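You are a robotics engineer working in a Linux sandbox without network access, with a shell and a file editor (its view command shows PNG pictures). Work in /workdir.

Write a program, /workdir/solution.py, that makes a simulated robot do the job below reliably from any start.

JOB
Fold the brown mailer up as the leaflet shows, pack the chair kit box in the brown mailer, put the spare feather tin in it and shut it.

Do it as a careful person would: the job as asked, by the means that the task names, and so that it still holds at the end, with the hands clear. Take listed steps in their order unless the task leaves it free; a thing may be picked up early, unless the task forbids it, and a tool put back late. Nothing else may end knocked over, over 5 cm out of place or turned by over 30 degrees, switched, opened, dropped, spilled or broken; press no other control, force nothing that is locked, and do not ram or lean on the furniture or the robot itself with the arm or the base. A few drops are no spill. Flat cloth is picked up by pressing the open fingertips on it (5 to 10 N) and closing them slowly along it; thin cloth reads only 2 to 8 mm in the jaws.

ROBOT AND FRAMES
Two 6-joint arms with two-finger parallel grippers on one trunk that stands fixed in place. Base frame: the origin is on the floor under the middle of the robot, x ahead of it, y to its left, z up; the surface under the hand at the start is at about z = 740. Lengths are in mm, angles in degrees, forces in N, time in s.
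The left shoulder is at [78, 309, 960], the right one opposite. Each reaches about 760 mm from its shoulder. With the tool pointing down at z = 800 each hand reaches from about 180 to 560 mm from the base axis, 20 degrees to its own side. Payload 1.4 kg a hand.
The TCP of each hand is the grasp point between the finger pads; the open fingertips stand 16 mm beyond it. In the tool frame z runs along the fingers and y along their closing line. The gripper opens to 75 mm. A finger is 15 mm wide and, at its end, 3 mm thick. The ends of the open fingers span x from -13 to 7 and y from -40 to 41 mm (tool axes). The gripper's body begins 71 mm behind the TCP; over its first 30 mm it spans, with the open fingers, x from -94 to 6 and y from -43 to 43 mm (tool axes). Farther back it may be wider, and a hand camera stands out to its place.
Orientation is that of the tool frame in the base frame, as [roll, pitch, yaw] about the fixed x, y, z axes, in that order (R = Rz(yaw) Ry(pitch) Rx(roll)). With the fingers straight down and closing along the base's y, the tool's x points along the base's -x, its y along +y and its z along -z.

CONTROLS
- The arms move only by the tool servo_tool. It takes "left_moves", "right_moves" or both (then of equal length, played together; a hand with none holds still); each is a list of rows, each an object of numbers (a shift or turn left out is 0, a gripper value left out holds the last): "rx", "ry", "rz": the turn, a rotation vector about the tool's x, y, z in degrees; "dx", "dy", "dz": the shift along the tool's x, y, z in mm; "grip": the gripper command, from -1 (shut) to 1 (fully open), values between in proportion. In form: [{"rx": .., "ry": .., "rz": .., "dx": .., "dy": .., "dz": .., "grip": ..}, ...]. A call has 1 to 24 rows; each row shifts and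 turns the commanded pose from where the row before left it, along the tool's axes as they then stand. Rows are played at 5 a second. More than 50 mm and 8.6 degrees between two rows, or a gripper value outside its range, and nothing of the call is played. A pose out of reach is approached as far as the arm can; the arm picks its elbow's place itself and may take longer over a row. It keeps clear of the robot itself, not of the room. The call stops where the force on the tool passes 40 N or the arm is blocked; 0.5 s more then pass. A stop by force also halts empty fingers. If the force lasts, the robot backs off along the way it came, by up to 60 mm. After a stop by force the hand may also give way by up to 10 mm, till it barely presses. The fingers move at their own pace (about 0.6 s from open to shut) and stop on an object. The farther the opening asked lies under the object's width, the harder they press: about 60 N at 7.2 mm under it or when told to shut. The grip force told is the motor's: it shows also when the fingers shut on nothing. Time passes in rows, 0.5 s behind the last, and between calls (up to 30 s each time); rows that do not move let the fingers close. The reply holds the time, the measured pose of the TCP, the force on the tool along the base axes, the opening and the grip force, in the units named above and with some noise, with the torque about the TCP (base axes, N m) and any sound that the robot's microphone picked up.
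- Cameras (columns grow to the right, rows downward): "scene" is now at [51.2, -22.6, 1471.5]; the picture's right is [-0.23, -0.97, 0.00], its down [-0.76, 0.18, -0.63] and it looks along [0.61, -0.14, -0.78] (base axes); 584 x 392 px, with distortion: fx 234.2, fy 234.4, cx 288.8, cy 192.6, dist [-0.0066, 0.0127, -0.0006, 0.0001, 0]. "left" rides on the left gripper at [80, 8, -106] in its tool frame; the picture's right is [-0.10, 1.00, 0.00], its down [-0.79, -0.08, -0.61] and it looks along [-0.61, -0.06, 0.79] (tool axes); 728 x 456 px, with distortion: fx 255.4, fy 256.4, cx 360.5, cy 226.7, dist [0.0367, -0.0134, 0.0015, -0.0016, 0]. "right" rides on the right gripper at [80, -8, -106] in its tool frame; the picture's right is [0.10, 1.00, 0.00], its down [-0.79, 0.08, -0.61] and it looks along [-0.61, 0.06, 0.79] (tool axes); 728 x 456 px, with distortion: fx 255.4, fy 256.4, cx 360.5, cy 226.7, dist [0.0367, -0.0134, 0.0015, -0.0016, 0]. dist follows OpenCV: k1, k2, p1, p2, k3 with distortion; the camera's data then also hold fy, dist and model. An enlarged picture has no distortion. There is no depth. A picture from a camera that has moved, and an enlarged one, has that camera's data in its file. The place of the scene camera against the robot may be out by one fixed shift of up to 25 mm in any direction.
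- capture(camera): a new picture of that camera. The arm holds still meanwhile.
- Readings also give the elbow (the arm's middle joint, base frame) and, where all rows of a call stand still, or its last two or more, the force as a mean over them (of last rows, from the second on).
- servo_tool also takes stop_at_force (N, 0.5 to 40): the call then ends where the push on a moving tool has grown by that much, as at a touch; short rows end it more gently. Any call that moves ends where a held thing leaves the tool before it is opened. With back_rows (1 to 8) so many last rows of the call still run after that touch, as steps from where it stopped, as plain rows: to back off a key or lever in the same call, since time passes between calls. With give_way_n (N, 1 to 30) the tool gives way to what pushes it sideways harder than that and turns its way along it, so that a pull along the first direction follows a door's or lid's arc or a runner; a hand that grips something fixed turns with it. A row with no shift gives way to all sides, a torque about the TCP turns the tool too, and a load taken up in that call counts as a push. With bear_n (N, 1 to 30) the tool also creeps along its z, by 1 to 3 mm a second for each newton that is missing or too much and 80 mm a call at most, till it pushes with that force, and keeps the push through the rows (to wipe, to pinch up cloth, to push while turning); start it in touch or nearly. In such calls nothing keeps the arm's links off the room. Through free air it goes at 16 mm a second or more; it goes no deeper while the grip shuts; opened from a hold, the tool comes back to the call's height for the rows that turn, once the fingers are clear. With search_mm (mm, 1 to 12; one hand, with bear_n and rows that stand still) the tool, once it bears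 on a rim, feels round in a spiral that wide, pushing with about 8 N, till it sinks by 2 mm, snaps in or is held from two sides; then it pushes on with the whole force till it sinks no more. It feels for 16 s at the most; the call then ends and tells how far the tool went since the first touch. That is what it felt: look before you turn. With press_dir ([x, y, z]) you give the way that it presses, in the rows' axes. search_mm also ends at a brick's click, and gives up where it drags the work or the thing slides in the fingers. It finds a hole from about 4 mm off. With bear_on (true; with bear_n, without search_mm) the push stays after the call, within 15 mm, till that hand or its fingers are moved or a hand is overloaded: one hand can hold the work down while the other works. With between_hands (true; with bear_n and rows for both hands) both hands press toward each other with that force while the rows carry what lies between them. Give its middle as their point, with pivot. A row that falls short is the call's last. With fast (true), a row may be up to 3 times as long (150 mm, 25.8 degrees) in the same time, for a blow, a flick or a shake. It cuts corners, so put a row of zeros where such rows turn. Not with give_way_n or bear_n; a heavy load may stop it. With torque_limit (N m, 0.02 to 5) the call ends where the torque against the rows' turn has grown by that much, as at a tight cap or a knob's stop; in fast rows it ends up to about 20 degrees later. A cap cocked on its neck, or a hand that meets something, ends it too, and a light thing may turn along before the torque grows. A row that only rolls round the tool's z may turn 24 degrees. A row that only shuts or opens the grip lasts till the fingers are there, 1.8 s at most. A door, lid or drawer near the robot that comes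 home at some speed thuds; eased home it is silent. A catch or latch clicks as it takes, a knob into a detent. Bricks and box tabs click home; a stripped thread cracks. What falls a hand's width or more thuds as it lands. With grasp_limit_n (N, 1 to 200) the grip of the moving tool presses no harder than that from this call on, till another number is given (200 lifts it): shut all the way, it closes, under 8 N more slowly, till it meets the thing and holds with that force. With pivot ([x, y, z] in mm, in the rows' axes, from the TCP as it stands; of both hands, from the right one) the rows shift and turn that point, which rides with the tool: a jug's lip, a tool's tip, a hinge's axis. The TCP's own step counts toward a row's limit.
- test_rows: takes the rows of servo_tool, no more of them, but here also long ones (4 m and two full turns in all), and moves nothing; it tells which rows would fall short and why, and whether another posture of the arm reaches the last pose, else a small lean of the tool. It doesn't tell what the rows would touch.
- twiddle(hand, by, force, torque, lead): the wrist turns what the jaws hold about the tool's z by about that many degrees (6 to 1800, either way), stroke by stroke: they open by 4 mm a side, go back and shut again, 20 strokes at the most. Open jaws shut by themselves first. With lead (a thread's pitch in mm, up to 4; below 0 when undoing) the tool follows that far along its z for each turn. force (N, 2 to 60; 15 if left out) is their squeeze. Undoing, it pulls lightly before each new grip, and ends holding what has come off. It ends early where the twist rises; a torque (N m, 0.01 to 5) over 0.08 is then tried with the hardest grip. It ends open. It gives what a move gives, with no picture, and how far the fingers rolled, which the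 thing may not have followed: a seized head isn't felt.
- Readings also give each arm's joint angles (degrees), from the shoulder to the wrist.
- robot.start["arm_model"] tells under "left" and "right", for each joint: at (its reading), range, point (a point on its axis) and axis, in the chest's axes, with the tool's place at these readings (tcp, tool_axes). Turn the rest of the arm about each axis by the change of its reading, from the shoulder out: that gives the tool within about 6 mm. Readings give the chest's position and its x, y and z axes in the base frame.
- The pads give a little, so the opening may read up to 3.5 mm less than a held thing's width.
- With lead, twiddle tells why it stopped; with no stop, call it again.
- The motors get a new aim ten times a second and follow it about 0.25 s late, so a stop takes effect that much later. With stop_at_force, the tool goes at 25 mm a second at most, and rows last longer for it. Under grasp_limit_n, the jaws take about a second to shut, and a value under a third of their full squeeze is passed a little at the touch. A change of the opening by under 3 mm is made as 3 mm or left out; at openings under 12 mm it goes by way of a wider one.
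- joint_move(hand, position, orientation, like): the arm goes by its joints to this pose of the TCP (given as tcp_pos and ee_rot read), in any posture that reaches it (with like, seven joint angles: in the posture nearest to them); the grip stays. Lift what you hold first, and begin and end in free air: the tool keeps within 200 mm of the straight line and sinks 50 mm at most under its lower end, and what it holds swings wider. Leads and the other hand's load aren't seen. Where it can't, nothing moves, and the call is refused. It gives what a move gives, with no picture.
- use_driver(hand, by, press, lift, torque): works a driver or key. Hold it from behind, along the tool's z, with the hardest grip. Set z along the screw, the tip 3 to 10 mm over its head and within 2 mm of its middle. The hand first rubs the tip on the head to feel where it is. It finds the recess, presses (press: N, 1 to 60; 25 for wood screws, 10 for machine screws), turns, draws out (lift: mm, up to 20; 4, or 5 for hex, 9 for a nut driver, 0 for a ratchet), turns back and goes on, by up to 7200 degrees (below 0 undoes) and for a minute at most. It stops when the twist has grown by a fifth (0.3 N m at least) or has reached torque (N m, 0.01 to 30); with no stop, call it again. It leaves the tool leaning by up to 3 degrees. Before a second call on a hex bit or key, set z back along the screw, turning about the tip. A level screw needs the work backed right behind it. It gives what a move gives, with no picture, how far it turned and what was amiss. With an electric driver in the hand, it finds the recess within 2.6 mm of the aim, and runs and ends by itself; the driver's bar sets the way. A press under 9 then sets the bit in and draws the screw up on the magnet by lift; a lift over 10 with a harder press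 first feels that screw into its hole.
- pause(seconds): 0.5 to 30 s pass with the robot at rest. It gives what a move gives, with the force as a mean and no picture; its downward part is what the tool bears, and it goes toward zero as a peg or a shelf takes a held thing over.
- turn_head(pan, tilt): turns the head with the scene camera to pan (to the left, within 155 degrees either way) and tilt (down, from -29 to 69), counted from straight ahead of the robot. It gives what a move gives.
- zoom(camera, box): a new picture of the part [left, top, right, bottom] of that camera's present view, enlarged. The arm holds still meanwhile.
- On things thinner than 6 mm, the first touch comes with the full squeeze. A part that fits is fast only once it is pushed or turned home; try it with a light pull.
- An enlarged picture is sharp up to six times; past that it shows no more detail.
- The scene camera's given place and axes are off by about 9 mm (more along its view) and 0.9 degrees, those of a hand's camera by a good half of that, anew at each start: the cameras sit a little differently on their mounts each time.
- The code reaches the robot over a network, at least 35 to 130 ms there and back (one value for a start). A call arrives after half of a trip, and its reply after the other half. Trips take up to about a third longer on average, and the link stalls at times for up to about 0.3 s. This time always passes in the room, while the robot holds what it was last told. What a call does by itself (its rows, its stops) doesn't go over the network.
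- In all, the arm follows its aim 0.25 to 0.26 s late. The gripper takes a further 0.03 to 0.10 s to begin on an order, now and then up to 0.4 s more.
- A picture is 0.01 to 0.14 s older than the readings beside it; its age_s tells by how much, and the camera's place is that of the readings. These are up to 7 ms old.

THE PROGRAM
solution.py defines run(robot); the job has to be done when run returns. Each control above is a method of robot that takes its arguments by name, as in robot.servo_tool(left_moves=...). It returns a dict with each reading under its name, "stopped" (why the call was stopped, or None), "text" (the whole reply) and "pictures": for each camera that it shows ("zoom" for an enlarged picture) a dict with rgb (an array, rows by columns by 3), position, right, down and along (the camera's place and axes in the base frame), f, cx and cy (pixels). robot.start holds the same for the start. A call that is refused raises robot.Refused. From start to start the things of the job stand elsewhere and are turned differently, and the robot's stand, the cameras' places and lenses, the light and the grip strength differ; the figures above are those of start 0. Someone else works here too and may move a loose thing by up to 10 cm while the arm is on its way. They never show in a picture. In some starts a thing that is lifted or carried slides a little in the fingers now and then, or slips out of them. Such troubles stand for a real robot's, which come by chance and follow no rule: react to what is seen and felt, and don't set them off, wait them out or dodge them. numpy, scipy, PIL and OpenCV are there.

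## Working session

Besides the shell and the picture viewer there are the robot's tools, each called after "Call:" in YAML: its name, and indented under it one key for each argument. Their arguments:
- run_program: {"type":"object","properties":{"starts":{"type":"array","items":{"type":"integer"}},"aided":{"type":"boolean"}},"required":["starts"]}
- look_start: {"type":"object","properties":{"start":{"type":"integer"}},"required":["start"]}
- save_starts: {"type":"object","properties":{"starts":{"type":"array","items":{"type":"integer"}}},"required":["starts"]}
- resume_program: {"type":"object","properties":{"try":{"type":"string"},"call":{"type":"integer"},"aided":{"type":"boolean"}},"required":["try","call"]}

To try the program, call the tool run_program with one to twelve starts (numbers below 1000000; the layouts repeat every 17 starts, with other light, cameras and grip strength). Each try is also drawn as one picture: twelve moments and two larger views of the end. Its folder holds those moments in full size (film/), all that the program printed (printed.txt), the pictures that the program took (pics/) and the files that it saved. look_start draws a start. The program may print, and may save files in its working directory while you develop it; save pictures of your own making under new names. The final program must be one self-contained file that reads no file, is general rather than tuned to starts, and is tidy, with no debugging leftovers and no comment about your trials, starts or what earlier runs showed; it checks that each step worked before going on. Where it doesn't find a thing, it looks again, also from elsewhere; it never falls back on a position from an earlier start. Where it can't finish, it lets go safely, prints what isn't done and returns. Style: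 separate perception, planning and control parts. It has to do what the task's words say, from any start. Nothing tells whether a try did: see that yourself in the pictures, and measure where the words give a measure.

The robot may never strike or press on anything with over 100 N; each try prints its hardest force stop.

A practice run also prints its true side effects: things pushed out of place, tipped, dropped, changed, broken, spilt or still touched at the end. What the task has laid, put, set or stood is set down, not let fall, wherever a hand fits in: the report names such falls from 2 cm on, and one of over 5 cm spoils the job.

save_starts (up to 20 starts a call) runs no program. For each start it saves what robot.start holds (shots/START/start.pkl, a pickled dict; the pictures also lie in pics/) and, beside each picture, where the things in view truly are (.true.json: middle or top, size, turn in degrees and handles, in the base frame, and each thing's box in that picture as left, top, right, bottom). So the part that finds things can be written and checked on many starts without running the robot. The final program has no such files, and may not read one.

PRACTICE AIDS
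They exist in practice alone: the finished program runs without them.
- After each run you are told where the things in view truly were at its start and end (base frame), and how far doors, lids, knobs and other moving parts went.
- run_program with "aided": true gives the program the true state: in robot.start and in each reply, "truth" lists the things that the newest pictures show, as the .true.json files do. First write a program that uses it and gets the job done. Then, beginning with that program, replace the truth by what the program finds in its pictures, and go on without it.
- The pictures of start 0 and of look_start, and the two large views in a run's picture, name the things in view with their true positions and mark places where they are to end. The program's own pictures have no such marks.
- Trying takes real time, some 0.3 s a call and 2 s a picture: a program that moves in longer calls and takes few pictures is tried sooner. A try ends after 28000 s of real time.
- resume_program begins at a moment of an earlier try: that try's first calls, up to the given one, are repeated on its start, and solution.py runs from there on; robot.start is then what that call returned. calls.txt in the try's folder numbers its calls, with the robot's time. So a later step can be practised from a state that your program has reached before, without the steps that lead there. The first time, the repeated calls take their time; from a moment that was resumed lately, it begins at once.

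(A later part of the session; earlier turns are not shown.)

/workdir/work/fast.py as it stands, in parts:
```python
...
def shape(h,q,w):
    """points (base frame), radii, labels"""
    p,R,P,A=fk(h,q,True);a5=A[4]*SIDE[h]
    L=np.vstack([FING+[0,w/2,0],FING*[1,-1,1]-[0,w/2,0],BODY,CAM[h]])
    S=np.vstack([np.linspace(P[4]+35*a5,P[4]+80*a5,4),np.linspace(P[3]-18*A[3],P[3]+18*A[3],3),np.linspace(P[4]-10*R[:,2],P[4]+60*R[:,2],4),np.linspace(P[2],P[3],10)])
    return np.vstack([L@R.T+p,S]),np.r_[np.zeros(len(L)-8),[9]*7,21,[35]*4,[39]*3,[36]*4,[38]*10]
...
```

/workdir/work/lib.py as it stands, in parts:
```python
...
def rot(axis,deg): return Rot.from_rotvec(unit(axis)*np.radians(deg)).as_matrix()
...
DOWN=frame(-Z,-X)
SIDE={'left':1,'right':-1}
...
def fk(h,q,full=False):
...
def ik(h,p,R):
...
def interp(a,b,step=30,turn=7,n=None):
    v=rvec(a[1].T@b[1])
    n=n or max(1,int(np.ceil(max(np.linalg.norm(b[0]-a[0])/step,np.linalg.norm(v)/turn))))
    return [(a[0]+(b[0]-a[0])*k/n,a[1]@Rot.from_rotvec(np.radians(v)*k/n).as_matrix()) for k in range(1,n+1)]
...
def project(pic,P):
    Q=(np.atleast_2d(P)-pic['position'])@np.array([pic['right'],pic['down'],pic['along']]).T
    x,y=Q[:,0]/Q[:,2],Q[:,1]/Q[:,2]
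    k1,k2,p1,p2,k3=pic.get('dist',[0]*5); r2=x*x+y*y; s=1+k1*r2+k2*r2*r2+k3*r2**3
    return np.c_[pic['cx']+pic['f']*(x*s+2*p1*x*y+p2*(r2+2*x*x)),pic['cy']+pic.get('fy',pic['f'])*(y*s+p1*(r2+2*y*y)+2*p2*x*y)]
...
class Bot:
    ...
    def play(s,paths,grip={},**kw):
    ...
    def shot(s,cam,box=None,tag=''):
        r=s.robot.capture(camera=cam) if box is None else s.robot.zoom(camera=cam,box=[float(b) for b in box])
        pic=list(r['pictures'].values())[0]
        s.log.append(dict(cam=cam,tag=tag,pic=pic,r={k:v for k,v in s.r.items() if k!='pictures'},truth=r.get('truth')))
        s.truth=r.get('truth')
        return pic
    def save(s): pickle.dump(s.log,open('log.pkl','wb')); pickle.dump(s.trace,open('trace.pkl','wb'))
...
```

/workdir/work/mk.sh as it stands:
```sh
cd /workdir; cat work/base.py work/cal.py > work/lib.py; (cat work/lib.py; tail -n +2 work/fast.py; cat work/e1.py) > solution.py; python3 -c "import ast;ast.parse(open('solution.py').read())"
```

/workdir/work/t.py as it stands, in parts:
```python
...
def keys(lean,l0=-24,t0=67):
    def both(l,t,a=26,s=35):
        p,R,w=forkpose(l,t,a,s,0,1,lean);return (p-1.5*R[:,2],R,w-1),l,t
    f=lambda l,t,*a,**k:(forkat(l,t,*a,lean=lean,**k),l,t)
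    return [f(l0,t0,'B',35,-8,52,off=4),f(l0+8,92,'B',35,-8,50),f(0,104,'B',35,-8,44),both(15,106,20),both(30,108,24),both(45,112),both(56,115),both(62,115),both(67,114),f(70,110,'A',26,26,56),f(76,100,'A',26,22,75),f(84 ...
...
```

View /workdir/work/m2.png

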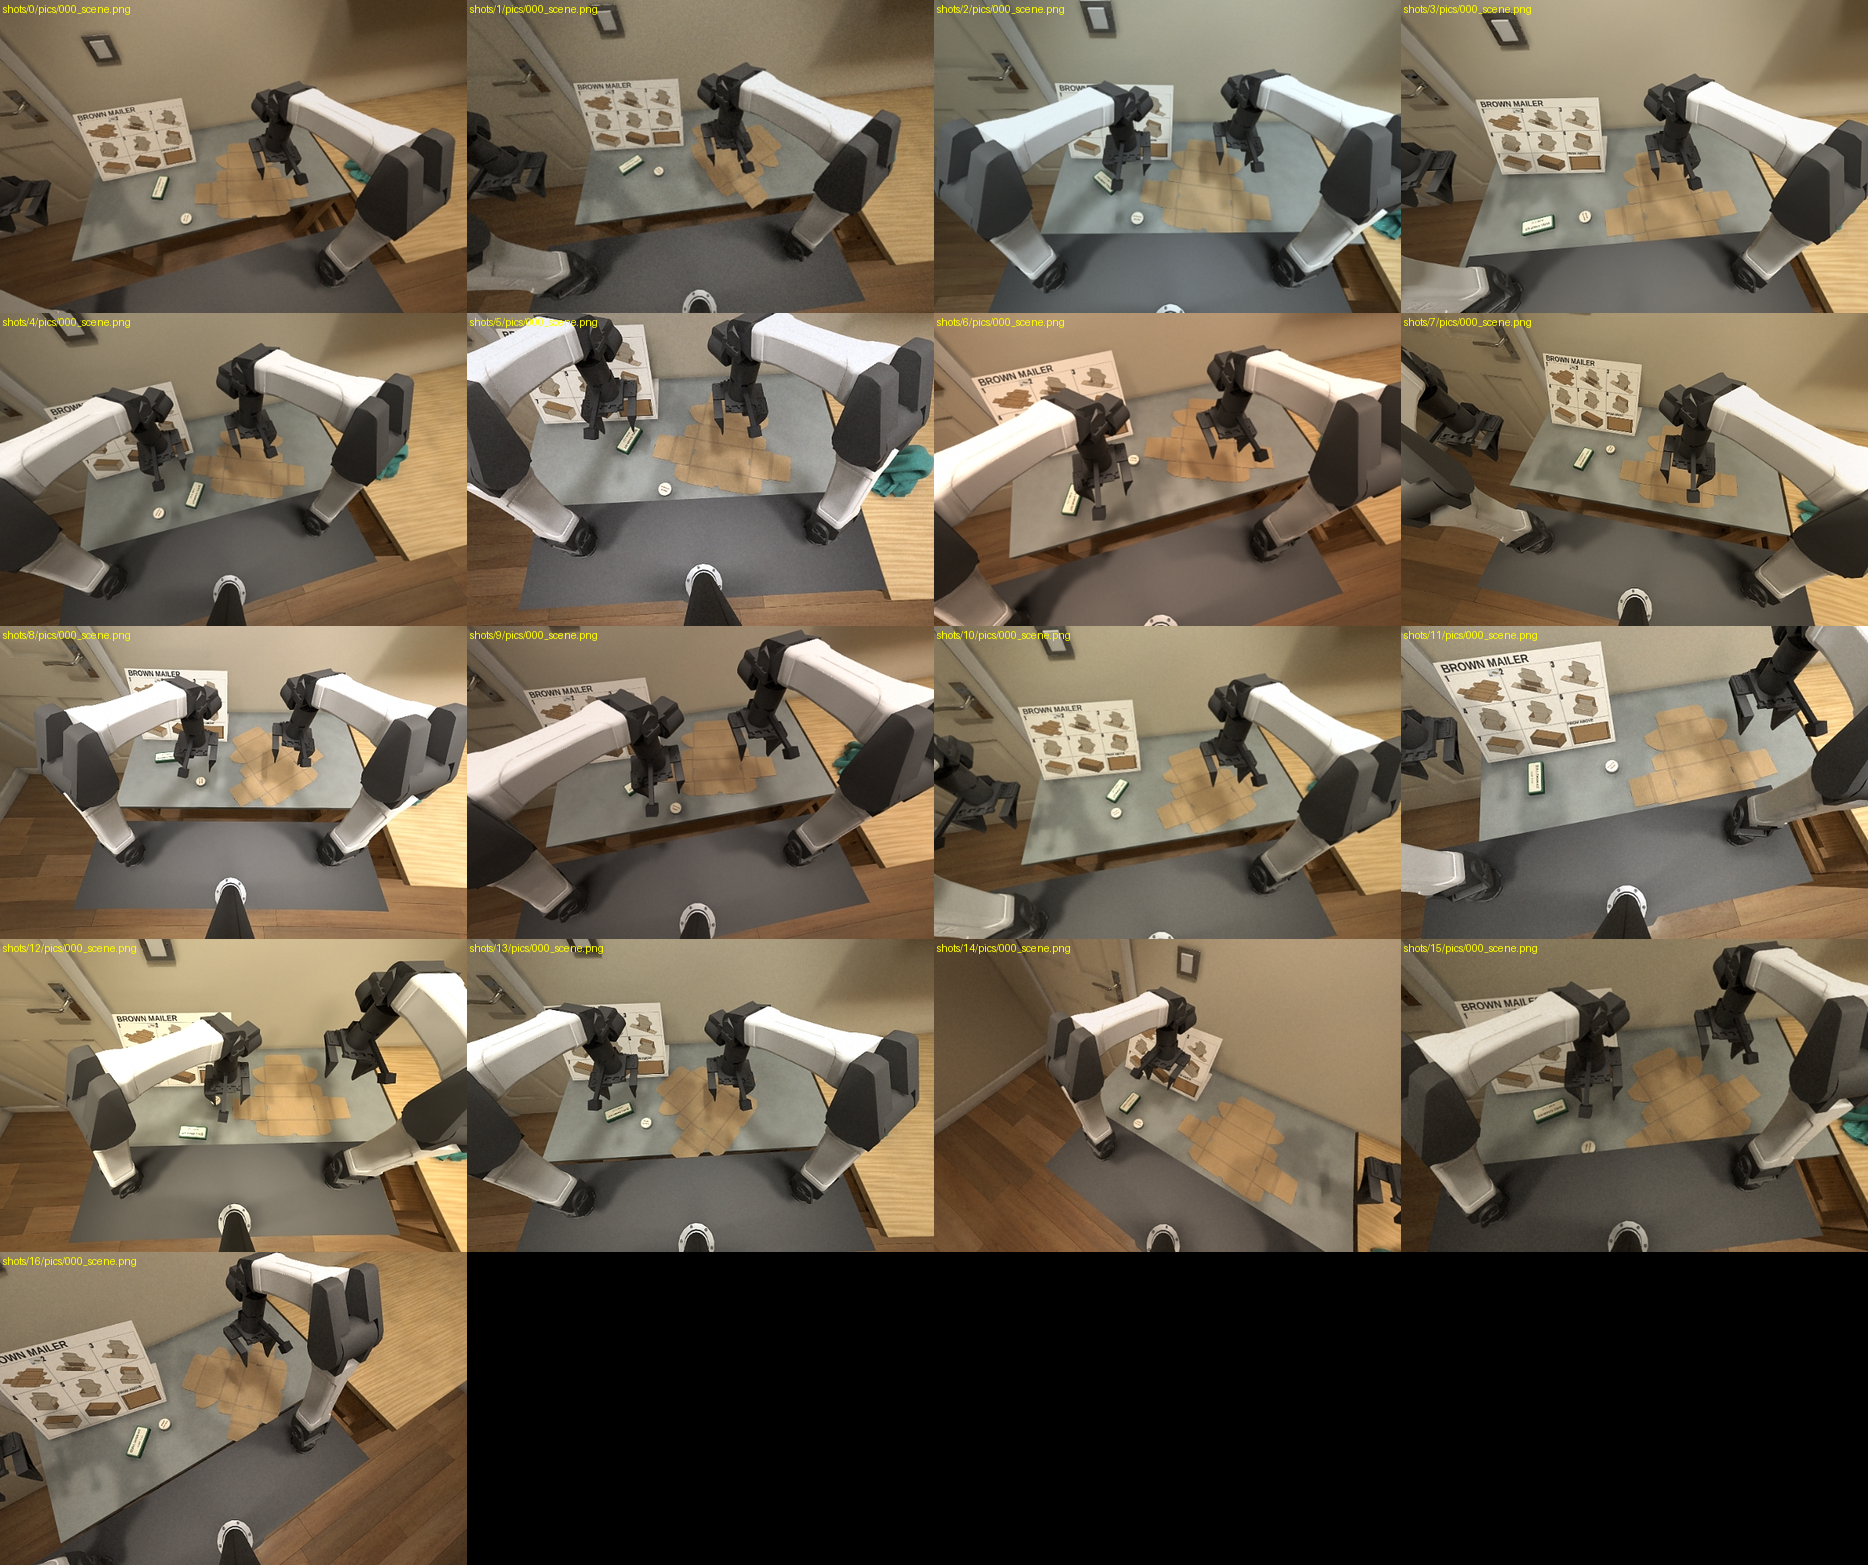

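```bash
cd /workdir; python3 - <<'E'
import json,pickle,numpy as np
for i in range(17):
    d=json.load(open(f'shots/{i}/pics/000_scene.true.json'));s=pickle.load(open(f'shots/{i}/start.pkl','rb'));p=s['pictures']['scene'];l=s['pictures']['left']
    o={t['name']:t for t in d}
    ex=[(n,t.get('centre')) for n,t in o.items() if 'mailer' not in n and 'kit' not in n and 'tin' not in n]
    print(i,o['brown mailer']['size'],o['brown mailer']['foot_top_z'],[o[n]['size'] for n in o if 'kit' in n or 'tin' in n],p['f'],p['rgb'].shape[:2],np.round(p['position']),l['f'],l['rgb'].shape[:2],s['left_tcp_pos'],s['right_tcp_pos'],ex)
print(s.keys(),p.keys())
E
cat > work/e1.py <<'E'
def run(robot):
    B=Bot(robot);P={}
    for h in SIDE:
        p,R=B.cmd[h];q=p-[60,300*SIDE[h],0];r=np.hypot(*q[:2]);p1=np.r_[[60,300*SIDE[h]]+q[:2]*min(1,270/r),max(p[2],990)]
        a=ik(h,p1,R);b=ik(h,np.array([215,520*SIDE[h],1000.]),rot(Z,55*SIDE[h])@DOWN)
        P[h]=interp(B.cmd[h],(p1,R),n=5)+[fk(h,a+(b-a)*k/19) for k in range(1,20)]
    B.play(P)
    robot.turn_head(pan=0,tilt=60)
    sc=B.shot('scene')
    for c,w in (([450,-200,740],400),([480,220,800],400)):
        k=w*sc['f']/800;c=project(sc,np.array(c,float))[0];B.shot('scene',[c[0]-k,c[1]-k*.67,c[0]+k,c[1]+k*.67])
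    B.save()
E
bash work/mk.sh
```

```text
Traceback (most recent call last):
  File "<stdin>", line 4, in <module>
TypeError: string indices must be integers, not 'str'
```

Call:
run_program:
  starts: [17,18,19,20,21,23,24,25,26]
  aided: true

```text
start 17: the program ran to its end; ended at 7 s after 5 calls; force stops 0; side effects: none; picture: runs/092_start17/film.png
truly, at the start (base frame, mm): brown mailer middle [408.0, -193.0, 741.0], turned -100.0 degrees; chair kit box middle [512.0, 184.0, 751.0], turned -18.0 degrees; brown mailer inside top [412.0, -193.0, 743.0], turned -100.0 degrees; spare feather tin middle [347.0, 88.0, 749.0], turned -21.0 degrees; brown mailer front wall middle [326.0, -178.0, 741.0], turned to 0.0 degrees (shut 90.0, open 0.0); brown mailer right front ear middle [306.0, -299.0, 741.0], turned to -0.0 degrees (shut 90.0, open 0.0); brown mailer right outer wall middle [384.0, -327.0, 741.0], turned to -0.0 degrees (shut 90.0, open 0.0); brown mailer right wall top middle [378.0, -362.0, 741.0], turned to -0.0 degrees (shut 90.0, open 0.0); brown mailer left front ear middle [349.0, -58.0, 741.0], turned to -0.0 degrees (shut 90.0, open 0.0); brown mailer back wall middle [491.0, -208.0, 741.0], turned to -0.0 degrees (shut 90.0, open 0.0); brown mailer right back ear middle [468.0, -328.0, 741.0], turned to 0.0 degrees (shut 90.0, open 0.0); brown mailer right inner wall middle [372.0, -396.0, 741.0], turned to -0.0 degrees (shut 90.0, open 0.0); brown mailer left outer wall middle [433.0, -59.0, 741.0], turned to -0.0 degrees (shut 90.0, open 0.0); brown mailer left wall top middle [439.0, -24.0, 741.0], turned to -0.0 degrees (shut 90.0, open 0.0); brown mailer left back ear middle [511.0, -87.0, 741.0],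 turned to 0.0 degrees (shut 90.0, open 0.0); brown mailer lid middle [572.0, -222.0, 741.0], turned to -0.0 degrees (shut 90.0, open 0.0)
truly, at the end (base frame, mm): brown mailer middle [408.0, -193.0, 741.0], turned -100.0 degrees; chair kit box middle [512.0, 184.0, 751.0], turned -18.0 degrees; brown mailer inside top [412.0, -193.0, 743.0], turned -100.0 degrees; spare feather tin middle [347.0, 88.0, 749.0], turned -21.0 degrees; brown mailer right inner wall middle [372.0, -396.0, 741.0], turned to -0.0 degrees (shut 90.0, open 0.0); brown mailer right wall top middle [378.0, -362.0, 741.0], turned to -0.0 degrees (shut 90.0, open 0.0); brown mailer right front ear middle [306.0, -299.0, 741.0], turned to -0.0 degrees (shut 90.0, open 0.0); brown mailer right outer wall middle [384.0, -327.0, 741.0], turned to -0.0 degrees (shut 90.0, open 0.0); brown mailer right back ear middle [468.0, -328.0, 741.0], turned to 0.0 degrees (shut 90.0, open 0.0); brown mailer front wall middle [326.0, -178.0, 741.0], turned to 0.0 degrees (shut 90.0, open 0.0)
truly, parts that move: brown mailer front wall turns from 90 (shut) to 0 (open) degrees: 0 at the start, 0 to 0 on the way, 0 at the end; brown mailer right front ear turns from 90 (shut) to 0 (open) degrees: -0 at the start, -0 to -0 on the way, -0 at the end; brown mailer right outer wall turns from 90 (shut) to 0 (open) degrees: -0 at the start, -0 to -0 on the way, -0 at the end; brown mailer right wall top turns from 90 (shut) to 0 (open) degrees: -0 at the start, -0 to -0 on the way, -0 at the end; brown mailer left front ear turns from 90 (shut) to 0 (open) degrees: -0 at the start, -0 to -0 on the way, -0 at the end; brown mailer back wall turns from 90 (shut) to 0 (open) degrees: -0 at the start, -0 to -0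 on the way, -0 at the end; brown mailer right back ear turns from 90 (shut) to 0 (open) degrees: 0 at the start, 0 to 0 on the way, 0 at the end; brown mailer right inner wall turns from 90 (shut) to 0 (open) degrees: -0 at the start, -0 to -0 on the way, -0 at the end

start 18: the program ran to its end; ended at 7 s after 5 calls; force stops 0; side effects: none; picture: runs/092_start18/film.png
truly, at the start (base frame, mm): brown mailer middle [457.0, -191.0, 741.0], turned -156.0 degrees; chair kit box middle [481.0, 236.0, 751.0], turned 123.0 degrees; brown mailer inside top [458.0, -195.0, 743.0], turned -156.0 degrees; spare feather tin middle [430.0, 114.0, 749.0], turned -138.0 degrees; brown mailer right front ear middle [311.0, -166.0, 741.0], turned to -0.0 degrees (shut 90.0, open 0.0); brown mailer right outer wall middle [332.0, -247.0, 741.0], turned to -0.0 degrees (shut 90.0, open 0.0); brown mailer right wall top middle [300.0, -261.0, 741.0], turned to -0.0 degrees (shut 90.0, open 0.0); brown mailer right inner wall middle [268.0, -276.0, 741.0], turned to -0.0 degrees (shut 90.0, open 0.0); brown mailer front wall middle [422.0, -115.0, 741.0], turned to 0.0 degrees (shut 90.0, open 0.0); brown mailer right back ear middle [378.0, -317.0, 741.0], turned to 0.0 degrees (shut 90.0, open 0.0); brown mailer left front ear middle [535.0, -66.0, 741.0], turned to -0.0 degrees (shut 90.0, open 0.0); brown mailer back wall middle [491.0, -268.0, 741.0], turned to -0.0 degrees (shut 90.0, open 0.0); mailer leaflet middle [669.0, 198.0, 873.0], turned -94.0 degrees; brown mailer right lid wing middle [419.0, -390.0, 741.0], turned to 0.0 degrees (shut 90.0, open 0.0); brown mailer left outer wall middle [581.0, -135.0, 741.0], turned to -0.0 degrees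 (shut 90.0, open 0.0); brown mailer lid middle [525.0, -343.0, 741.0], turned to -0.0 degrees (shut 90.0, open 0.0)
truly, at the end (base frame, mm): brown mailer middle [457.0, -191.0, 741.0], turned -156.0 degrees; chair kit box middle [481.0, 236.0, 751.0], turned 123.0 degrees; brown mailer inside top [458.0, -195.0, 743.0], turned -156.0 degrees; spare feather tin middle [430.0, 114.0, 749.0], turned -138.0 degrees; brown mailer right lid wing middle [419.0, -390.0, 741.0], turned to 0.0 degrees (shut 90.0, open 0.0); brown mailer right inner wall middle [268.0, -276.0, 741.0], turned to -0.0 degrees (shut 90.0, open 0.0); brown mailer right back ear middle [378.0, -317.0, 741.0], turned to 0.0 degrees (shut 90.0, open 0.0); brown mailer right wall top middle [300.0, -261.0, 741.0], turned to -0.0 degrees (shut 90.0, open 0.0); brown mailer right outer wall middle [332.0, -247.0, 741.0], turned to -0.0 degrees (shut 90.0, open 0.0); brown mailer lid middle [525.0, -343.0, 741.0], turned to -0.0 degrees (shut 90.0, open 0.0); brown mailer tuck flap middle [557.0, -415.0, 741.0], turned to -0.0 degrees (shut 90.0, open 0.0)
truly, parts that move: brown mailer right front ear turns from 90 (shut) to 0 (open) degrees: -0 at the start, -0 to -0 on the way, -0 at the end; brown mailer right outer wall turns from 90 (shut) to 0 (open) degrees: -0 at the start, -0 to -0 on the way, -0 at the end; brown mailer right wall top turns from 90 (shut) to 0 (open) degrees: -0 at the start, -0 to -0 on the way, -0 at the end; brown mailer right inner wall turns from 90 (shut) to 0 (open) degrees: -0 at the start, -0 to -0 on the way, -0 at the end; brown mailer front wall turns from 90 (shut) to 0 (open) degrees: 0 at the start, 0 to 0 on the way, 0 at the end; brown mailer right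 back ear turns from 90 (shut) to 0 (open) degrees: 0 at the start, 0 to 0 on the way, 0 at the end; brown mailer left front ear turns from 90 (shut) to 0 (open) degrees: -0 at the start, -0 to -0 on the way, -0 at the end; brown mailer back wall turns from 90 (shut) to 0 (open) degrees: -0 at the start, -0 to -0 on the way, -0 at the end

start 19: the program ran to its end; ended at 7 s after 5 calls; force stops 0; side effects: none; picture: runs/092_start19/film.png
truly, at the start (base frame, mm): brown mailer middle [306.0, -139.0, 741.0], turned -99.0 degrees; chair kit box middle [374.0, 238.0, 751.0], turned 49.0 degrees; brown mailer inside top [310.0, -140.0, 743.0], turned -99.0 degrees; spare feather tin middle [234.0, 107.0, 749.0], turned 80.0 degrees; brown mailer left inner wall middle [338.0, 65.0, 741.0], turned to 0.0 degrees (shut 90.0, open 0.0); brown mailer left wall top middle [332.0, 31.0, 741.0], turned to 0.0 degrees (shut 90.0, open 0.0); brown mailer left outer wall middle [327.0, -5.0, 741.0], turned to 0.0 degrees (shut 90.0, open 0.0); brown mailer left front ear middle [243.0, -5.0, 741.0], turned to -0.0 degrees (shut 90.0, open 0.0); brown mailer left back ear middle [406.0, -31.0, 741.0], turned to 0.0 degrees (shut 90.0, open 0.0); brown mailer front wall middle [223.0, -126.0, 741.0], turned to -0.0 degrees (shut 90.0, open 0.0); brown mailer back wall middle [389.0, -152.0, 741.0], turned to -0.0 degrees (shut 90.0, open 0.0); brown mailer right outer wall middle [285.0, -273.0, 741.0], turned to -0.0 degrees (shut 90.0, open 0.0); brown mailer right front ear middle [206.0, -247.0, 742.0], turned to 0.0 degrees (shut 90.0, open 0.0); brown mailer left lid wing middle [488.0, -50.0, 741.0], turned to 0.0 degrees (shut 90.0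, open 0.0); mailer leaflet middle [580.0, 190.0, 873.0], turned -92.0 degrees; brown mailer right back ear middle [369.0, -273.0, 742.0], turned to 0.0 degrees (shut 90.0, open 0.0)
truly, at the end (base frame, mm): brown mailer middle [306.0, -139.0, 741.0], turned -99.0 degrees; chair kit box middle [374.0, 238.0, 751.0], turned 49.0 degrees; brown mailer inside top [310.0, -140.0, 743.0], turned -99.0 degrees; spare feather tin middle [234.0, 107.0, 749.0], turned 80.0 degrees; brown mailer right inner wall middle [274.0, -343.0, 742.0], turned to 0.0 degrees (shut 90.0, open 0.0); brown mailer right wall top middle [280.0, -309.0, 741.0], turned to 0.0 degrees (shut 90.0, open 0.0); brown mailer right outer wall middle [285.0, -273.0, 741.0], turned to -0.0 degrees (shut 90.0, open 0.0); brown mailer right front ear middle [206.0, -247.0, 742.0], turned to 0.0 degrees (shut 90.0, open 0.0); brown mailer right back ear middle [369.0, -273.0, 742.0], turned to 0.0 degrees (shut 90.0, open 0.0); brown mailer right lid wing middle [452.0, -279.0, 741.0], turned to 0.0 degrees (shut 90.0, open 0.0)
truly, parts that move: brown mailer left inner wall turns from 90 (shut) to 0 (open) degrees: 0 at the start, 0 to 0 on the way, 0 at the end; brown mailer left wall top turns from 90 (shut) to 0 (open) degrees: 0 at the start, 0 to 0 on the way, 0 at the end; brown mailer left outer wall turns from 90 (shut) to 0 (open) degrees: 0 at the start, 0 to 0 on the way, 0 at the end; brown mailer left front ear turns from 90 (shut) to 0 (open) degrees: -0 at the start, -0 to -0 on the way, -0 at the end; brown mailer left back ear turns from 90 (shut) to 0 (open) degrees: 0 at the start, 0 to 0 on the way, 0 at the end; brown mailer front wall turns from 90 (shut) to 0 (open) degrees: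 -0 at the start, -0 to -0 on the way, -0 at the end; brown mailer back wall turns from 90 (shut) to 0 (open) degrees: -0 at the start, -0 to -0 on the way, -0 at the end; brown mailer right outer wall turns from 90 (shut) to 0 (open) degrees: -0 at the start, -0 to -0 on the way, -0 at the end

start 20: the program ran to its end; ended at 7 s after 5 calls; force stops 0; side effects: none; picture: runs/092_start20/film.png
truly, at the start (base frame, mm): brown mailer middle [274.0, -166.0, 741.0], turned -85.0 degrees; chair kit box middle [263.0, 306.0, 751.0], turned 100.0 degrees; brown mailer inside top [278.0, -165.0, 743.0], turned -85.0 degrees; spare feather tin middle [278.0, 143.0, 749.0], turned -159.0 degrees; brown mailer back wall middle [358.0, -158.0, 741.0], turned to -0.0 degrees (shut 90.0, open 0.0); brown mailer left back ear middle [345.0, -36.0, 741.0], turned to 0.0 degrees (shut 90.0, open 0.0); brown mailer left outer wall middle [262.0, -30.0, 741.0], turned to -0.0 degrees (shut 90.0, open 0.0); brown mailer front wall middle [190.0, -173.0, 741.0], turned to 0.0 degrees (shut 90.0, open 0.0); brown mailer lid middle [440.0, -151.0, 741.0], turned to -0.0 degrees (shut 90.0, open 0.0); brown mailer left wall top middle [259.0, 6.0, 741.0], turned to -0.0 degrees (shut 90.0, open 0.0); brown mailer left lid wing middle [429.0, -36.0, 741.0], turned to 0.0 degrees (shut 90.0, open 0.0); brown mailer left front ear middle [181.0, -51.0, 741.0], turned to -0.0 degrees (shut 90.0, open 0.0); mailer leaflet middle [566.0, 278.0, 873.0], turned -93.0 degrees; brown mailer right back ear middle [367.0, -280.0, 741.0], turned to 0.0 degrees (shut 90.0, open 0.0); brown mailer left inner wall middle [255.0, 40.0, 741.0], turned to -0.0 degrees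 (shut 90.0, open 0.0); brown mailer right outer wall middle [286.0, -301.0, 741.0], turned to -0.0 degrees (shut 90.0, open 0.0)
truly, at the end (base frame, mm): brown mailer middle [274.0, -166.0, 741.0], turned -85.0 degrees; chair kit box middle [263.0, 306.0, 751.0], turned 100.0 degrees; brown mailer inside top [278.0, -165.0, 743.0], turned -85.0 degrees; spare feather tin middle [278.0, 143.0, 749.0], turned -159.0 degrees; brown mailer right inner wall middle [292.0, -372.0, 741.0], turned to -0.0 degrees (shut 90.0, open 0.0); brown mailer right wall top middle [289.0, -337.0, 741.0], turned to -0.0 degrees (shut 90.0, open 0.0); brown mailer right front ear middle [203.0, -295.0, 741.0], turned to -0.0 degrees (shut 90.0, open 0.0); brown mailer right outer wall middle [286.0, -301.0, 741.0], turned to -0.0 degrees (shut 90.0, open 0.0); brown mailer right back ear middle [367.0, -280.0, 741.0], turned to 0.0 degrees (shut 90.0, open 0.0); brown mailer right lid wing middle [450.0, -266.0, 741.0], turned to 0.0 degrees (shut 90.0, open 0.0); brown mailer front wall middle [190.0, -173.0, 741.0], turned to 0.0 degrees (shut 90.0, open 0.0)
truly, parts that move: brown mailer back wall turns from 90 (shut) to 0 (open) degrees: -0 at the start, -0 to -0 on the way, -0 at the end; brown mailer left back ear turns from 90 (shut) to 0 (open) degrees: 0 at the start, 0 to 0 on the way, 0 at the end; brown mailer left outer wall turns from 90 (shut) to 0 (open) degrees: -0 at the start, -0 to -0 on the way, -0 at the end; brown mailer front wall turns from 90 (shut) to 0 (open) degrees: 0 at the start, 0 to 0 on the way, 0 at the end; brown mailer lid turns from 90 (shut) to 0 (open) degrees: -0 at the start, -0 to -0 on the way, -0 at the end; brown mailer left wall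 top turns from 90 (shut) to 0 (open) degrees: -0 at the start, -0 to -0 on the way, -0 at the end; brown mailer left lid wing turns from 90 (shut) to 0 (open) degrees: 0 at the start, 0 to 0 on the way, 0 at the end; brown mailer left front ear turns from 90 (shut) to 0 (open) degrees: -0 at the start, -0 to -0 on the way, -0 at the end

start 21: the program ran to its end; ended at 7 s after 5 calls; force stops 0; side effects: none; picture: runs/092_start21/film.png
truly, at the start (base frame, mm): brown mailer middle [349.0, -184.0, 741.0], turned -112.0 degrees; chair kit box middle [295.0, 55.0, 751.0], turned 150.0 degrees; brown mailer inside top [353.0, -185.0, 743.0], turned -112.0 degrees; spare feather tin middle [256.0, 201.0, 749.0], turned 142.0 degrees; brown mailer left front ear middle [318.0, -39.0, 741.0], turned to -0.0 degrees (shut 90.0, open 0.0); brown mailer front wall middle [272.0, -153.0, 741.0], turned to 0.0 degrees (shut 90.0, open 0.0); brown mailer right front ear middle [227.0, -267.0, 741.0], turned to -0.0 degrees (shut 90.0, open 0.0); brown mailer left inner wall middle [426.0, 8.0, 741.0], turned to -0.0 degrees (shut 90.0, open 0.0); brown mailer left wall top middle [413.0, -24.0, 741.0], turned to -0.0 degrees (shut 90.0, open 0.0); brown mailer left outer wall middle [400.0, -57.0, 741.0], turned to -0.0 degrees (shut 90.0, open 0.0); brown mailer right outer wall middle [299.0, -310.0, 741.0], turned to -0.0 degrees (shut 90.0, open 0.0); brown mailer back wall middle [428.0, -215.0, 741.0], turned to -0.0 degrees (shut 90.0, open 0.0); brown mailer right wall top middle [286.0, -343.0, 741.0], turned to -0.0 degrees (shut 90.0, open 0.0); brown mailer right back ear middle [381.0, -328.0, 741.0], turned to 0.0 degrees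 (shut 90.0, open 0.0); brown mailer right inner wall middle [273.0, -376.0, 741.0], turned to -0.0 degrees (shut 90.0, open 0.0); brown mailer left back ear middle [471.0, -100.0, 741.0], turned to 0.0 degrees (shut 90.0, open 0.0)
truly, at the end (base frame, mm): brown mailer middle [349.0, -184.0, 741.0], turned -112.0 degrees; chair kit box middle [295.0, 55.0, 751.0], turned 150.0 degrees; brown mailer inside top [353.0, -185.0, 743.0], turned -112.0 degrees; spare feather tin middle [256.0, 201.0, 749.0], turned 142.0 degrees; brown mailer right inner wall middle [273.0, -376.0, 741.0], turned to -0.0 degrees (shut 90.0, open 0.0); brown mailer right wall top middle [286.0, -343.0, 741.0], turned to -0.0 degrees (shut 90.0, open 0.0); brown mailer right outer wall middle [299.0, -310.0, 741.0], turned to -0.0 degrees (shut 90.0, open 0.0); brown mailer right back ear middle [381.0, -328.0, 741.0], turned to 0.0 degrees (shut 90.0, open 0.0); brown mailer right front ear middle [227.0, -267.0, 741.0], turned to -0.0 degrees (shut 90.0, open 0.0); brown mailer right lid wing middle [461.0, -353.0, 741.0], turned to 0.0 degrees (shut 90.0, open 0.0); brown mailer back wall middle [428.0, -215.0, 741.0], turned to -0.0 degrees (shut 90.0, open 0.0); brown mailer front wall middle [272.0, -153.0, 741.0], turned to 0.0 degrees (shut 90.0, open 0.0)
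truly, parts that move: brown mailer left front ear turns from 90 (shut) to 0 (open) degrees: -0 at the start, -0 to -0 on the way, -0 at the end; brown mailer front wall turns from 90 (shut) to 0 (open) degrees: 0 at the start, 0 to 0 on the way, 0 at the end; brown mailer right front ear turns from 90 (shut) to 0 (open) degrees: -0 at the start, -0 to -0 on the way, -0 at the end; brown mailer left inner wall turns from 90 (shut) to 0 (open) degrees: -0 at the start, -0 to -0 on the way, -0 at the end; brown mailer left wall top turns from 90 (shut) to 0 (open) degrees: -0 at the start, -0 to -0 on the way, -0 at the end; brown mailer left outer wall turns from 90 (shut) to 0 (open) degrees: -0 at the start, -0 to -0 on the way, -0 at the end; brown mailer right outer wall turns from 90 (shut) to 0 (open) degrees: -0 at the start, -0 to -0 on the way, -0 at the end; brown mailer back wall turns from 90 (shut) to 0 (open) degrees: -0 at the start, -0 to -0 on the way, -0 at the end

start 23: the program ran to its end; ended at 7 s after 5 calls; force stops 0; side effects: none; picture: runs/092_start23/film.png
truly, at the start (base frame, mm): brown mailer middle [439.0, -318.0, 741.0], turned -112.0 degrees; chair kit box middle [381.0, 185.0, 751.0], turned 158.0 degrees; brown mailer inside top [442.0, -320.0, 743.0], turned -112.0 degrees; spare feather tin middle [475.0, -39.0, 749.0], turned -115.0 degrees; brown mailer front wall middle [361.0, -287.0, 741.0], turned to 0.0 degrees (shut 90.0, open 0.0); brown mailer right front ear middle [316.0, -401.0, 741.0], turned to -0.0 degrees (shut 90.0, open 0.0); brown mailer right outer wall middle [388.0, -444.0, 741.0], turned to -0.0 degrees (shut 90.0, open 0.0); brown mailer left front ear middle [408.0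, -174.0, 741.0], turned to -0.0 degrees (shut 90.0, open 0.0); brown mailer right wall top middle [374.0, -478.0, 741.0], turned to -0.0 degrees (shut 90.0, open 0.0); brown mailer right inner wall middle [361.0, -510.0, 741.0], turned to -0.0 degrees (shut 90.0, open 0.0); brown mailer left outer wall middle [489.0, -192.0, 741.0], turned to -0.0 degrees (shut 90.0, open 0.0); brown mailer back wall middle [517.0, -350.0, 741.0], turned to -0.0 degrees (shut 90.0, open 0.0); brown mailer right back ear middle [469.0, -463.0, 741.0], turned to 0.0 degrees (shut 90.0, open 0.0); brown mailer left wall top middle [503.0, -159.0, 741.0], turned to -0.0 degrees (shut 90.0, open 0.0); brown mailer left back ear middle [561.0, -235.0, 741.0], turned to 0.0 degrees (shut 90.0, open 0.0); brown mailer left inner wall middle [516.0, -126.0, 741.0], turned to -0.0 degrees (shut 90.0, open 0.0)
truly, at the end (base frame, mm): brown mailer middle [439.0, -318.0, 741.0], turned -112.0 degrees; chair kit box middle [381.0, 185.0, 751.0], turned 158.0 degrees; brown mailer inside top [442.0, -320.0, 743.0], turned -112.0 degrees; spare feather tin middle [475.0, -39.0, 749.0], turned -115.0 degrees; brown mailer right inner wall middle [361.0, -510.0, 741.0], turned to -0.0 degrees (shut 90.0, open 0.0); brown mailer right front ear middle [316.0, -401.0, 741.0], turned to -0.0 degrees (shut 90.0, open 0.0); brown mailer right wall top middle [374.0, -478.0, 741.0], turned to -0.0 degrees (shut 90.0, open 0.0); brown mailer right outer wall middle [388.0, -444.0, 741.0], turned to -0.0 degrees (shut 90.0, open 0.0); brown mailer right back ear middle [469.0, -463.0, 741.0], turned to 0.0 degrees (shut 90.0, open 0.0); brown mailer front wall middle [361.0, -287.0, 741.0], turned to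 0.0 degrees (shut 90.0, open 0.0); brown mailer right lid wing middle [549.0, -488.0, 741.0], turned to 0.0 degrees (shut 90.0, open 0.0); brown mailer back wall middle [517.0, -350.0, 741.0], turned to -0.0 degrees (shut 90.0, open 0.0)
truly, parts that move: brown mailer front wall turns from 90 (shut) to 0 (open) degrees: 0 at the start, 0 to 0 on the way, 0 at the end; brown mailer right front ear turns from 90 (shut) to 0 (open) degrees: -0 at the start, -0 to -0 on the way, -0 at the end; brown mailer right outer wall turns from 90 (shut) to 0 (open) degrees: -0 at the start, -0 to -0 on the way, -0 at the end; brown mailer left front ear turns from 90 (shut) to 0 (open) degrees: -0 at the start, -0 to -0 on the way, -0 at the end; brown mailer right wall top turns from 90 (shut) to 0 (open) degrees: -0 at the start, -0 to -0 on the way, -0 at the end; brown mailer right inner wall turns from 90 (shut) to 0 (open) degrees: -0 at the start, -0 to -0 on the way, -0 at the end; brown mailer left outer wall turns from 90 (shut) to 0 (open) degrees: -0 at the start, -0 to -0 on the way, -0 at the end; brown mailer back wall turns from 90 (shut) to 0 (open) degrees: -0 at the start, -0 to -0 on the way, -0 at the end

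start 24: the program ran to its end; ended at 7 s after 5 calls; force stops 0; side effects: none; picture: runs/092_start24/film.png
truly, at the start (base frame, mm): brown mailer middle [408.0, -96.0, 741.0], turned -89.0 degrees; chair kit box middle [422.0, 315.0, 751.0], turned 169.0 degrees; brown mailer inside top [412.0, -96.0, 743.0], turned -89.0 degrees; spare feather tin middle [489.0, 209.0, 749.0], turned 166.0 degrees; brown mailer front wall middle [325.0, -97.0, 741.0], turned to 0.0 degrees (shut 90.0, open 0.0); brown mailer right front ear middle [327.0, -220.0, 741.0], turned to -0.0 degrees (shut 90.0, open 0.0); brown mailer right outer wall middle [410.0, -232.0, 741.0], turned to -0.0 degrees (shut 90.0, open 0.0); brown mailer left front ear middle [325.0, 26.0, 741.0], turned to -0.0 degrees (shut 90.0, open 0.0); brown mailer right wall top middle [410.0, -268.0, 741.0], turned to -0.0 degrees (shut 90.0, open 0.0); brown mailer back wall middle [493.0, -95.0, 741.0], turned to -0.0 degrees (shut 90.0, open 0.0); brown mailer left outer wall middle [407.0, 40.0, 741.0], turned to -0.0 degrees (shut 90.0, open 0.0); brown mailer right inner wall middle [410.0, -303.0, 741.0], turned to -0.0 degrees (shut 90.0, open 0.0); brown mailer right back ear middle [492.0, -218.0, 741.0], turned to 0.0 degrees (shut 90.0, open 0.0); brown mailer left wall top middle [407.0, 76.0, 741.0], turned to -0.0 degrees (shut 90.0, open 0.0); brown mailer left back ear middle [490.0, 27.0, 741.0], turned to 0.0 degrees (shut 90.0, open 0.0); brown mailer left inner wall middle [407.0, 111.0, 741.0], turned to -0.0 degrees (shut 90.0, open 0.0)
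truly, at the end (base frame, mm): brown mailer middle [408.0, -96.0, 741.0], turned -89.0 degrees; chair kit box middle [422.0, 315.0, 751.0], turned 169.0 degrees; brown mailer inside top [412.0, -96.0, 743.0], turned -89.0 degrees; spare feather tin middle [489.0, 209.0, 749.0], turned 166.0 degrees; brown mailer right inner wall middle [410.0, -303.0, 741.0], turned to -0.0 degrees (shut 90.0, open 0.0); brown mailer right wall top middle [410.0, -268.0, 741.0], turned to -0.0 degrees (shut 90.0, open 0.0); brown mailer right front ear middle [327.0, -220.0, 741.0], turned to -0.0 degrees (shut 90.0, open 0.0); brown mailer right outer wall middle [410.0, -232.0, 741.0], turned to -0.0 degrees (shut 90.0, open 0.0)
truly, parts that move: brown mailer front wall turns from 90 (shut) to 0 (open) degrees: 0 at the start, 0 to 0 on the way, 0 at the end; brown mailer right front ear turns from 90 (shut) to 0 (open) degrees: -0 at the start, -0 to -0 on the way, -0 at the end; brown mailer right outer wall turns from 90 (shut) to 0 (open) degrees: -0 at the start, -0 to -0 on the way, -0 at the end; brown mailer left front ear turns from 90 (shut) to 0 (open) degrees: -0 at the start, -0 to -0 on the way, -0 at the end; brown mailer right wall top turns from 90 (shut) to 0 (open) degrees: -0 at the start, -0 to -0 on the way, -0 at the end; brown mailer back wall turns from 90 (shut) to 0 (open) degrees: -0 at the start, -0 to -0 on the way, -0 at the end; brown mailer left outer wall turns from 90 (shut) to 0 (open) degrees: -0 at the start, -0 to -0 on the way, -0 at the end; brown mailer right inner wall turns from 90 (shut) to 0 (open) degrees: -0 at the start, -0 to -0 on the way, -0 at the end

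start 25: the program ran to its end; ended at 7 s after 5 calls; force stops 0; side effects: none; picture: runs/092_start25/film.png
truly, at the start (base frame, mm): brown mailer middle [416.0, -217.0, 741.0], turned -58.0 degrees; chair kit box middle [488.0, 302.0, 751.0], turned 97.0 degrees; brown mailer inside top [419.0, -215.0, 743.0], turned -58.0 degrees; spare feather tin middle [362.0, 133.0, 749.0], turned -175.0 degrees; brown mailer left outer wall middle [343.0, -102.0, 741.0], turned to -0.0 degrees (shut 90.0, open 0.0); brown mailer left front ear middle [281.0, -157.0, 741.0], turned to -0.0 degrees (shut 90.0, open 0.0); brown mailer front wall middle [345.0, -261.0, 741.0], turned to 0.0 degrees (shut 90.0, open 0.0); brown mailer left wall top middle [324.0, -71.0, 741.0], turned to -0.0 degrees (shut 90.0, open 0.0); brown mailer left back ear middle [420.0, -69.0, 741.0], turned to 0.0 degrees (shut 90.0, open 0.0); brown mailer back wall middle [487.0, -172.0, 741.0], turned to -0.0 degrees (shut 90.0, open 0.0); brown mailer left inner wall middle [305.0, -42.0, 741.0], turned to -0.0 degrees (shut 90.0, open 0.0); brown mailer left lid wing middle [495.0, -30.0, 741.0], turned to 0.0 degrees (shut 90.0, open 0.0); brown mailer lid middle [557.0, -128.0, 741.0], turned to -0.0 degrees (shut 90.0, open 0.0); brown mailer right front ear middle [412.0, -364.0, 741.0], turned to -0.0 degrees (shut 90.0, open 0.0); brown mailer right outer wall middle [489.0, -332.0, 741.0], turned to -0.0 degrees (shut 90.0, open 0.0); brown mailer right back ear middle [551.0, -276.0, 741.0], turned to 0.0 degrees (shut 90.0, open 0.0)
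truly, at the end (base frame, mm): brown mailer middle [416.0, -217.0, 741.0], turned -58.0 degrees; chair kit box middle [488.0, 302.0, 751.0], turned 97.0 degrees; brown mailer inside top [419.0, -215.0, 743.0], turned -58.0 degrees; spare feather tin middle [362.0, 133.0, 749.0], turned -175.0 degrees; brown mailer right front ear middle [412.0, -364.0, 741.0], turned to -0.0 degrees (shut 90.0, open 0.0); brown mailer front wall middle [345.0, -261.0, 741.0], turned to 0.0 degrees (shut 90.0, open 0.0); brown mailer right outer wall middle [489.0, -332.0, 741.0], turned to -0.0 degrees (shut 90.0, open 0.0); brown mailer right wall top middle [508.0, -362.0, 741.0], turned to -0.0 degrees (shut 90.0, open 0.0); brown mailer right inner wall middle [527.0, -391.0, 741.0], turned to -0.0 degrees (shut 90.0, open 0.0); brown mailer left front ear middle [281.0, -157.0, 741.0], turned to -0.0 degrees (shut 90.0, open 0.0)
truly, parts that move: brown mailer left outer wall turns from 90 (shut) to 0 (open) degrees: -0 at the start, -0 to -0 on the way, -0 at the end; brown mailer left front ear turns from 90 (shut) to 0 (open) degrees: -0 at the start, -0 to -0 on the way, -0 at the end; brown mailer front wall turns from 90 (shut) to 0 (open) degrees: 0 at the start, 0 to 0 on the way, 0 at the end; brown mailer left wall top turns from 90 (shut) to 0 (open) degrees: -0 at the start, -0 to -0 on the way, -0 at the end; brown mailer left back ear turns from 90 (shut) to 0 (open) degrees: 0 at the start, 0 to 0 on the way, 0 at the end; brown mailer back wall turns from 90 (shut) to 0 (open) degrees: -0 at the start, -0 to -0 on the way, -0 at the end; brown mailer left inner wall turns from 90 (shut) to 0 (open) degrees: -0 at the start, -0 to -0 on the way, -0 at the end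; brown mailer left lid wing turns from 90 (shut) to 0 (open) degrees: 0 at the start, 0 to 0 on the way, 0 at the end

start 26: the program ran to its end; ended at 7 s after 5 calls; force stops 0; side effects: none; picture: runs/092_start26/film.png
truly, at the start (base frame, mm): brown mailer middle [445.0, -173.0, 741.0], turned -97.0 degrees; chair kit box middle [432.0, 157.0, 751.0], turned 117.0 degrees; brown mailer inside top [449.0, -173.0, 743.0], turned -97.0 degrees; spare feather tin middle [301.0, 21.0, 749.0], turned 55.0 degrees; brown mailer front wall middle [362.0, -162.0, 741.0], turned to 0.0 degrees (shut 90.0, open 0.0); brown mailer right front ear middle [348.0, -284.0, 741.0], turned to -0.0 degrees (shut 90.0, open 0.0); brown mailer right outer wall middle [428.0, -308.0, 741.0], turned to -0.0 degrees (shut 90.0, open 0.0); brown mailer right wall top middle [423.0, -343.0, 741.0], turned to -0.0 degrees (shut 90.0, open 0.0); brown mailer right inner wall middle [419.0, -378.0, 741.0], turned to -0.0 degrees (shut 90.0, open 0.0); brown mailer left front ear middle [379.0, -41.0, 741.0], turned to -0.0 degrees (shut 90.0, open 0.0); brown mailer right back ear middle [511.0, -305.0, 741.0], turned to 0.0 degrees (shut 90.0, open 0.0); brown mailer back wall middle [529.0, -184.0, 741.0], turned to -0.0 degrees (shut 90.0, open 0.0); brown mailer left outer wall middle [463.0, -38.0, 741.0], turned to -0.0 degrees (shut 90.0, open 0.0); brown mailer left wall top middle [467.0, -2.0, 741.0], turned to -0.0 degrees (shut 90.0, open 0.0); brown mailer left back ear middle [543.0, -62.0, 741.0], turned to 0.0 degrees (shut 90.0, open 0.0); brown mailer right lid wing middle [595.0, -309.0, 741.0], turned to 0.0 degrees (shut 90.0, open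 0.0)
truly, at the end (base frame, mm): brown mailer middle [445.0, -173.0, 741.0], turned -97.0 degrees; chair kit box middle [432.0, 157.0, 751.0], turned 117.0 degrees; brown mailer inside top [449.0, -173.0, 743.0], turned -97.0 degrees; spare feather tin middle [301.0, 21.0, 749.0], turned 55.0 degrees; brown mailer right inner wall middle [419.0, -378.0, 741.0], turned to -0.0 degrees (shut 90.0, open 0.0); brown mailer right front ear middle [348.0, -284.0, 741.0], turned to -0.0 degrees (shut 90.0, open 0.0); brown mailer right wall top middle [423.0, -343.0, 741.0], turned to -0.0 degrees (shut 90.0, open 0.0); brown mailer right outer wall middle [428.0, -308.0, 741.0], turned to -0.0 degrees (shut 90.0, open 0.0)
truly, parts that move: brown mailer front wall turns from 90 (shut) to 0 (open) degrees: 0 at the start, 0 to 0 on the way, 0 at the end; brown mailer right front ear turns from 90 (shut) to 0 (open) degrees: -0 at the start, -0 to -0 on the way, -0 at the end; brown mailer right outer wall turns from 90 (shut) to 0 (open) degrees: -0 at the start, -0 to -0 on the way, -0 at the end; brown mailer right wall top turns from 90 (shut) to 0 (open) degrees: -0 at the start, -0 to -0 on the way, -0 at the end; brown mailer right inner wall turns from 90 (shut) to 0 (open) degrees: -0 at the start, -0 to -0 on the way, -0 at the end; brown mailer left front ear turns from 90 (shut) to 0 (open) degrees: -0 at the start, -0 to -0 on the way, -0 at the end; brown mailer right back ear turns from 90 (shut) to 0 (open) degrees: 0 at the start, 0 to 0 on the way, 0 at the end; brown mailer back wall turns from 90 (shut) to 0 (open) degrees: -0 at the start, -0 to -0 on the way, -0 at the end
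```

```bash
ls /workdir/runs | tail -10
```

```text
091_start5
092_start17
092_start18
092_start19
092_start20
092_start21
092_start23
092_start24
092_start25
092_start26
```

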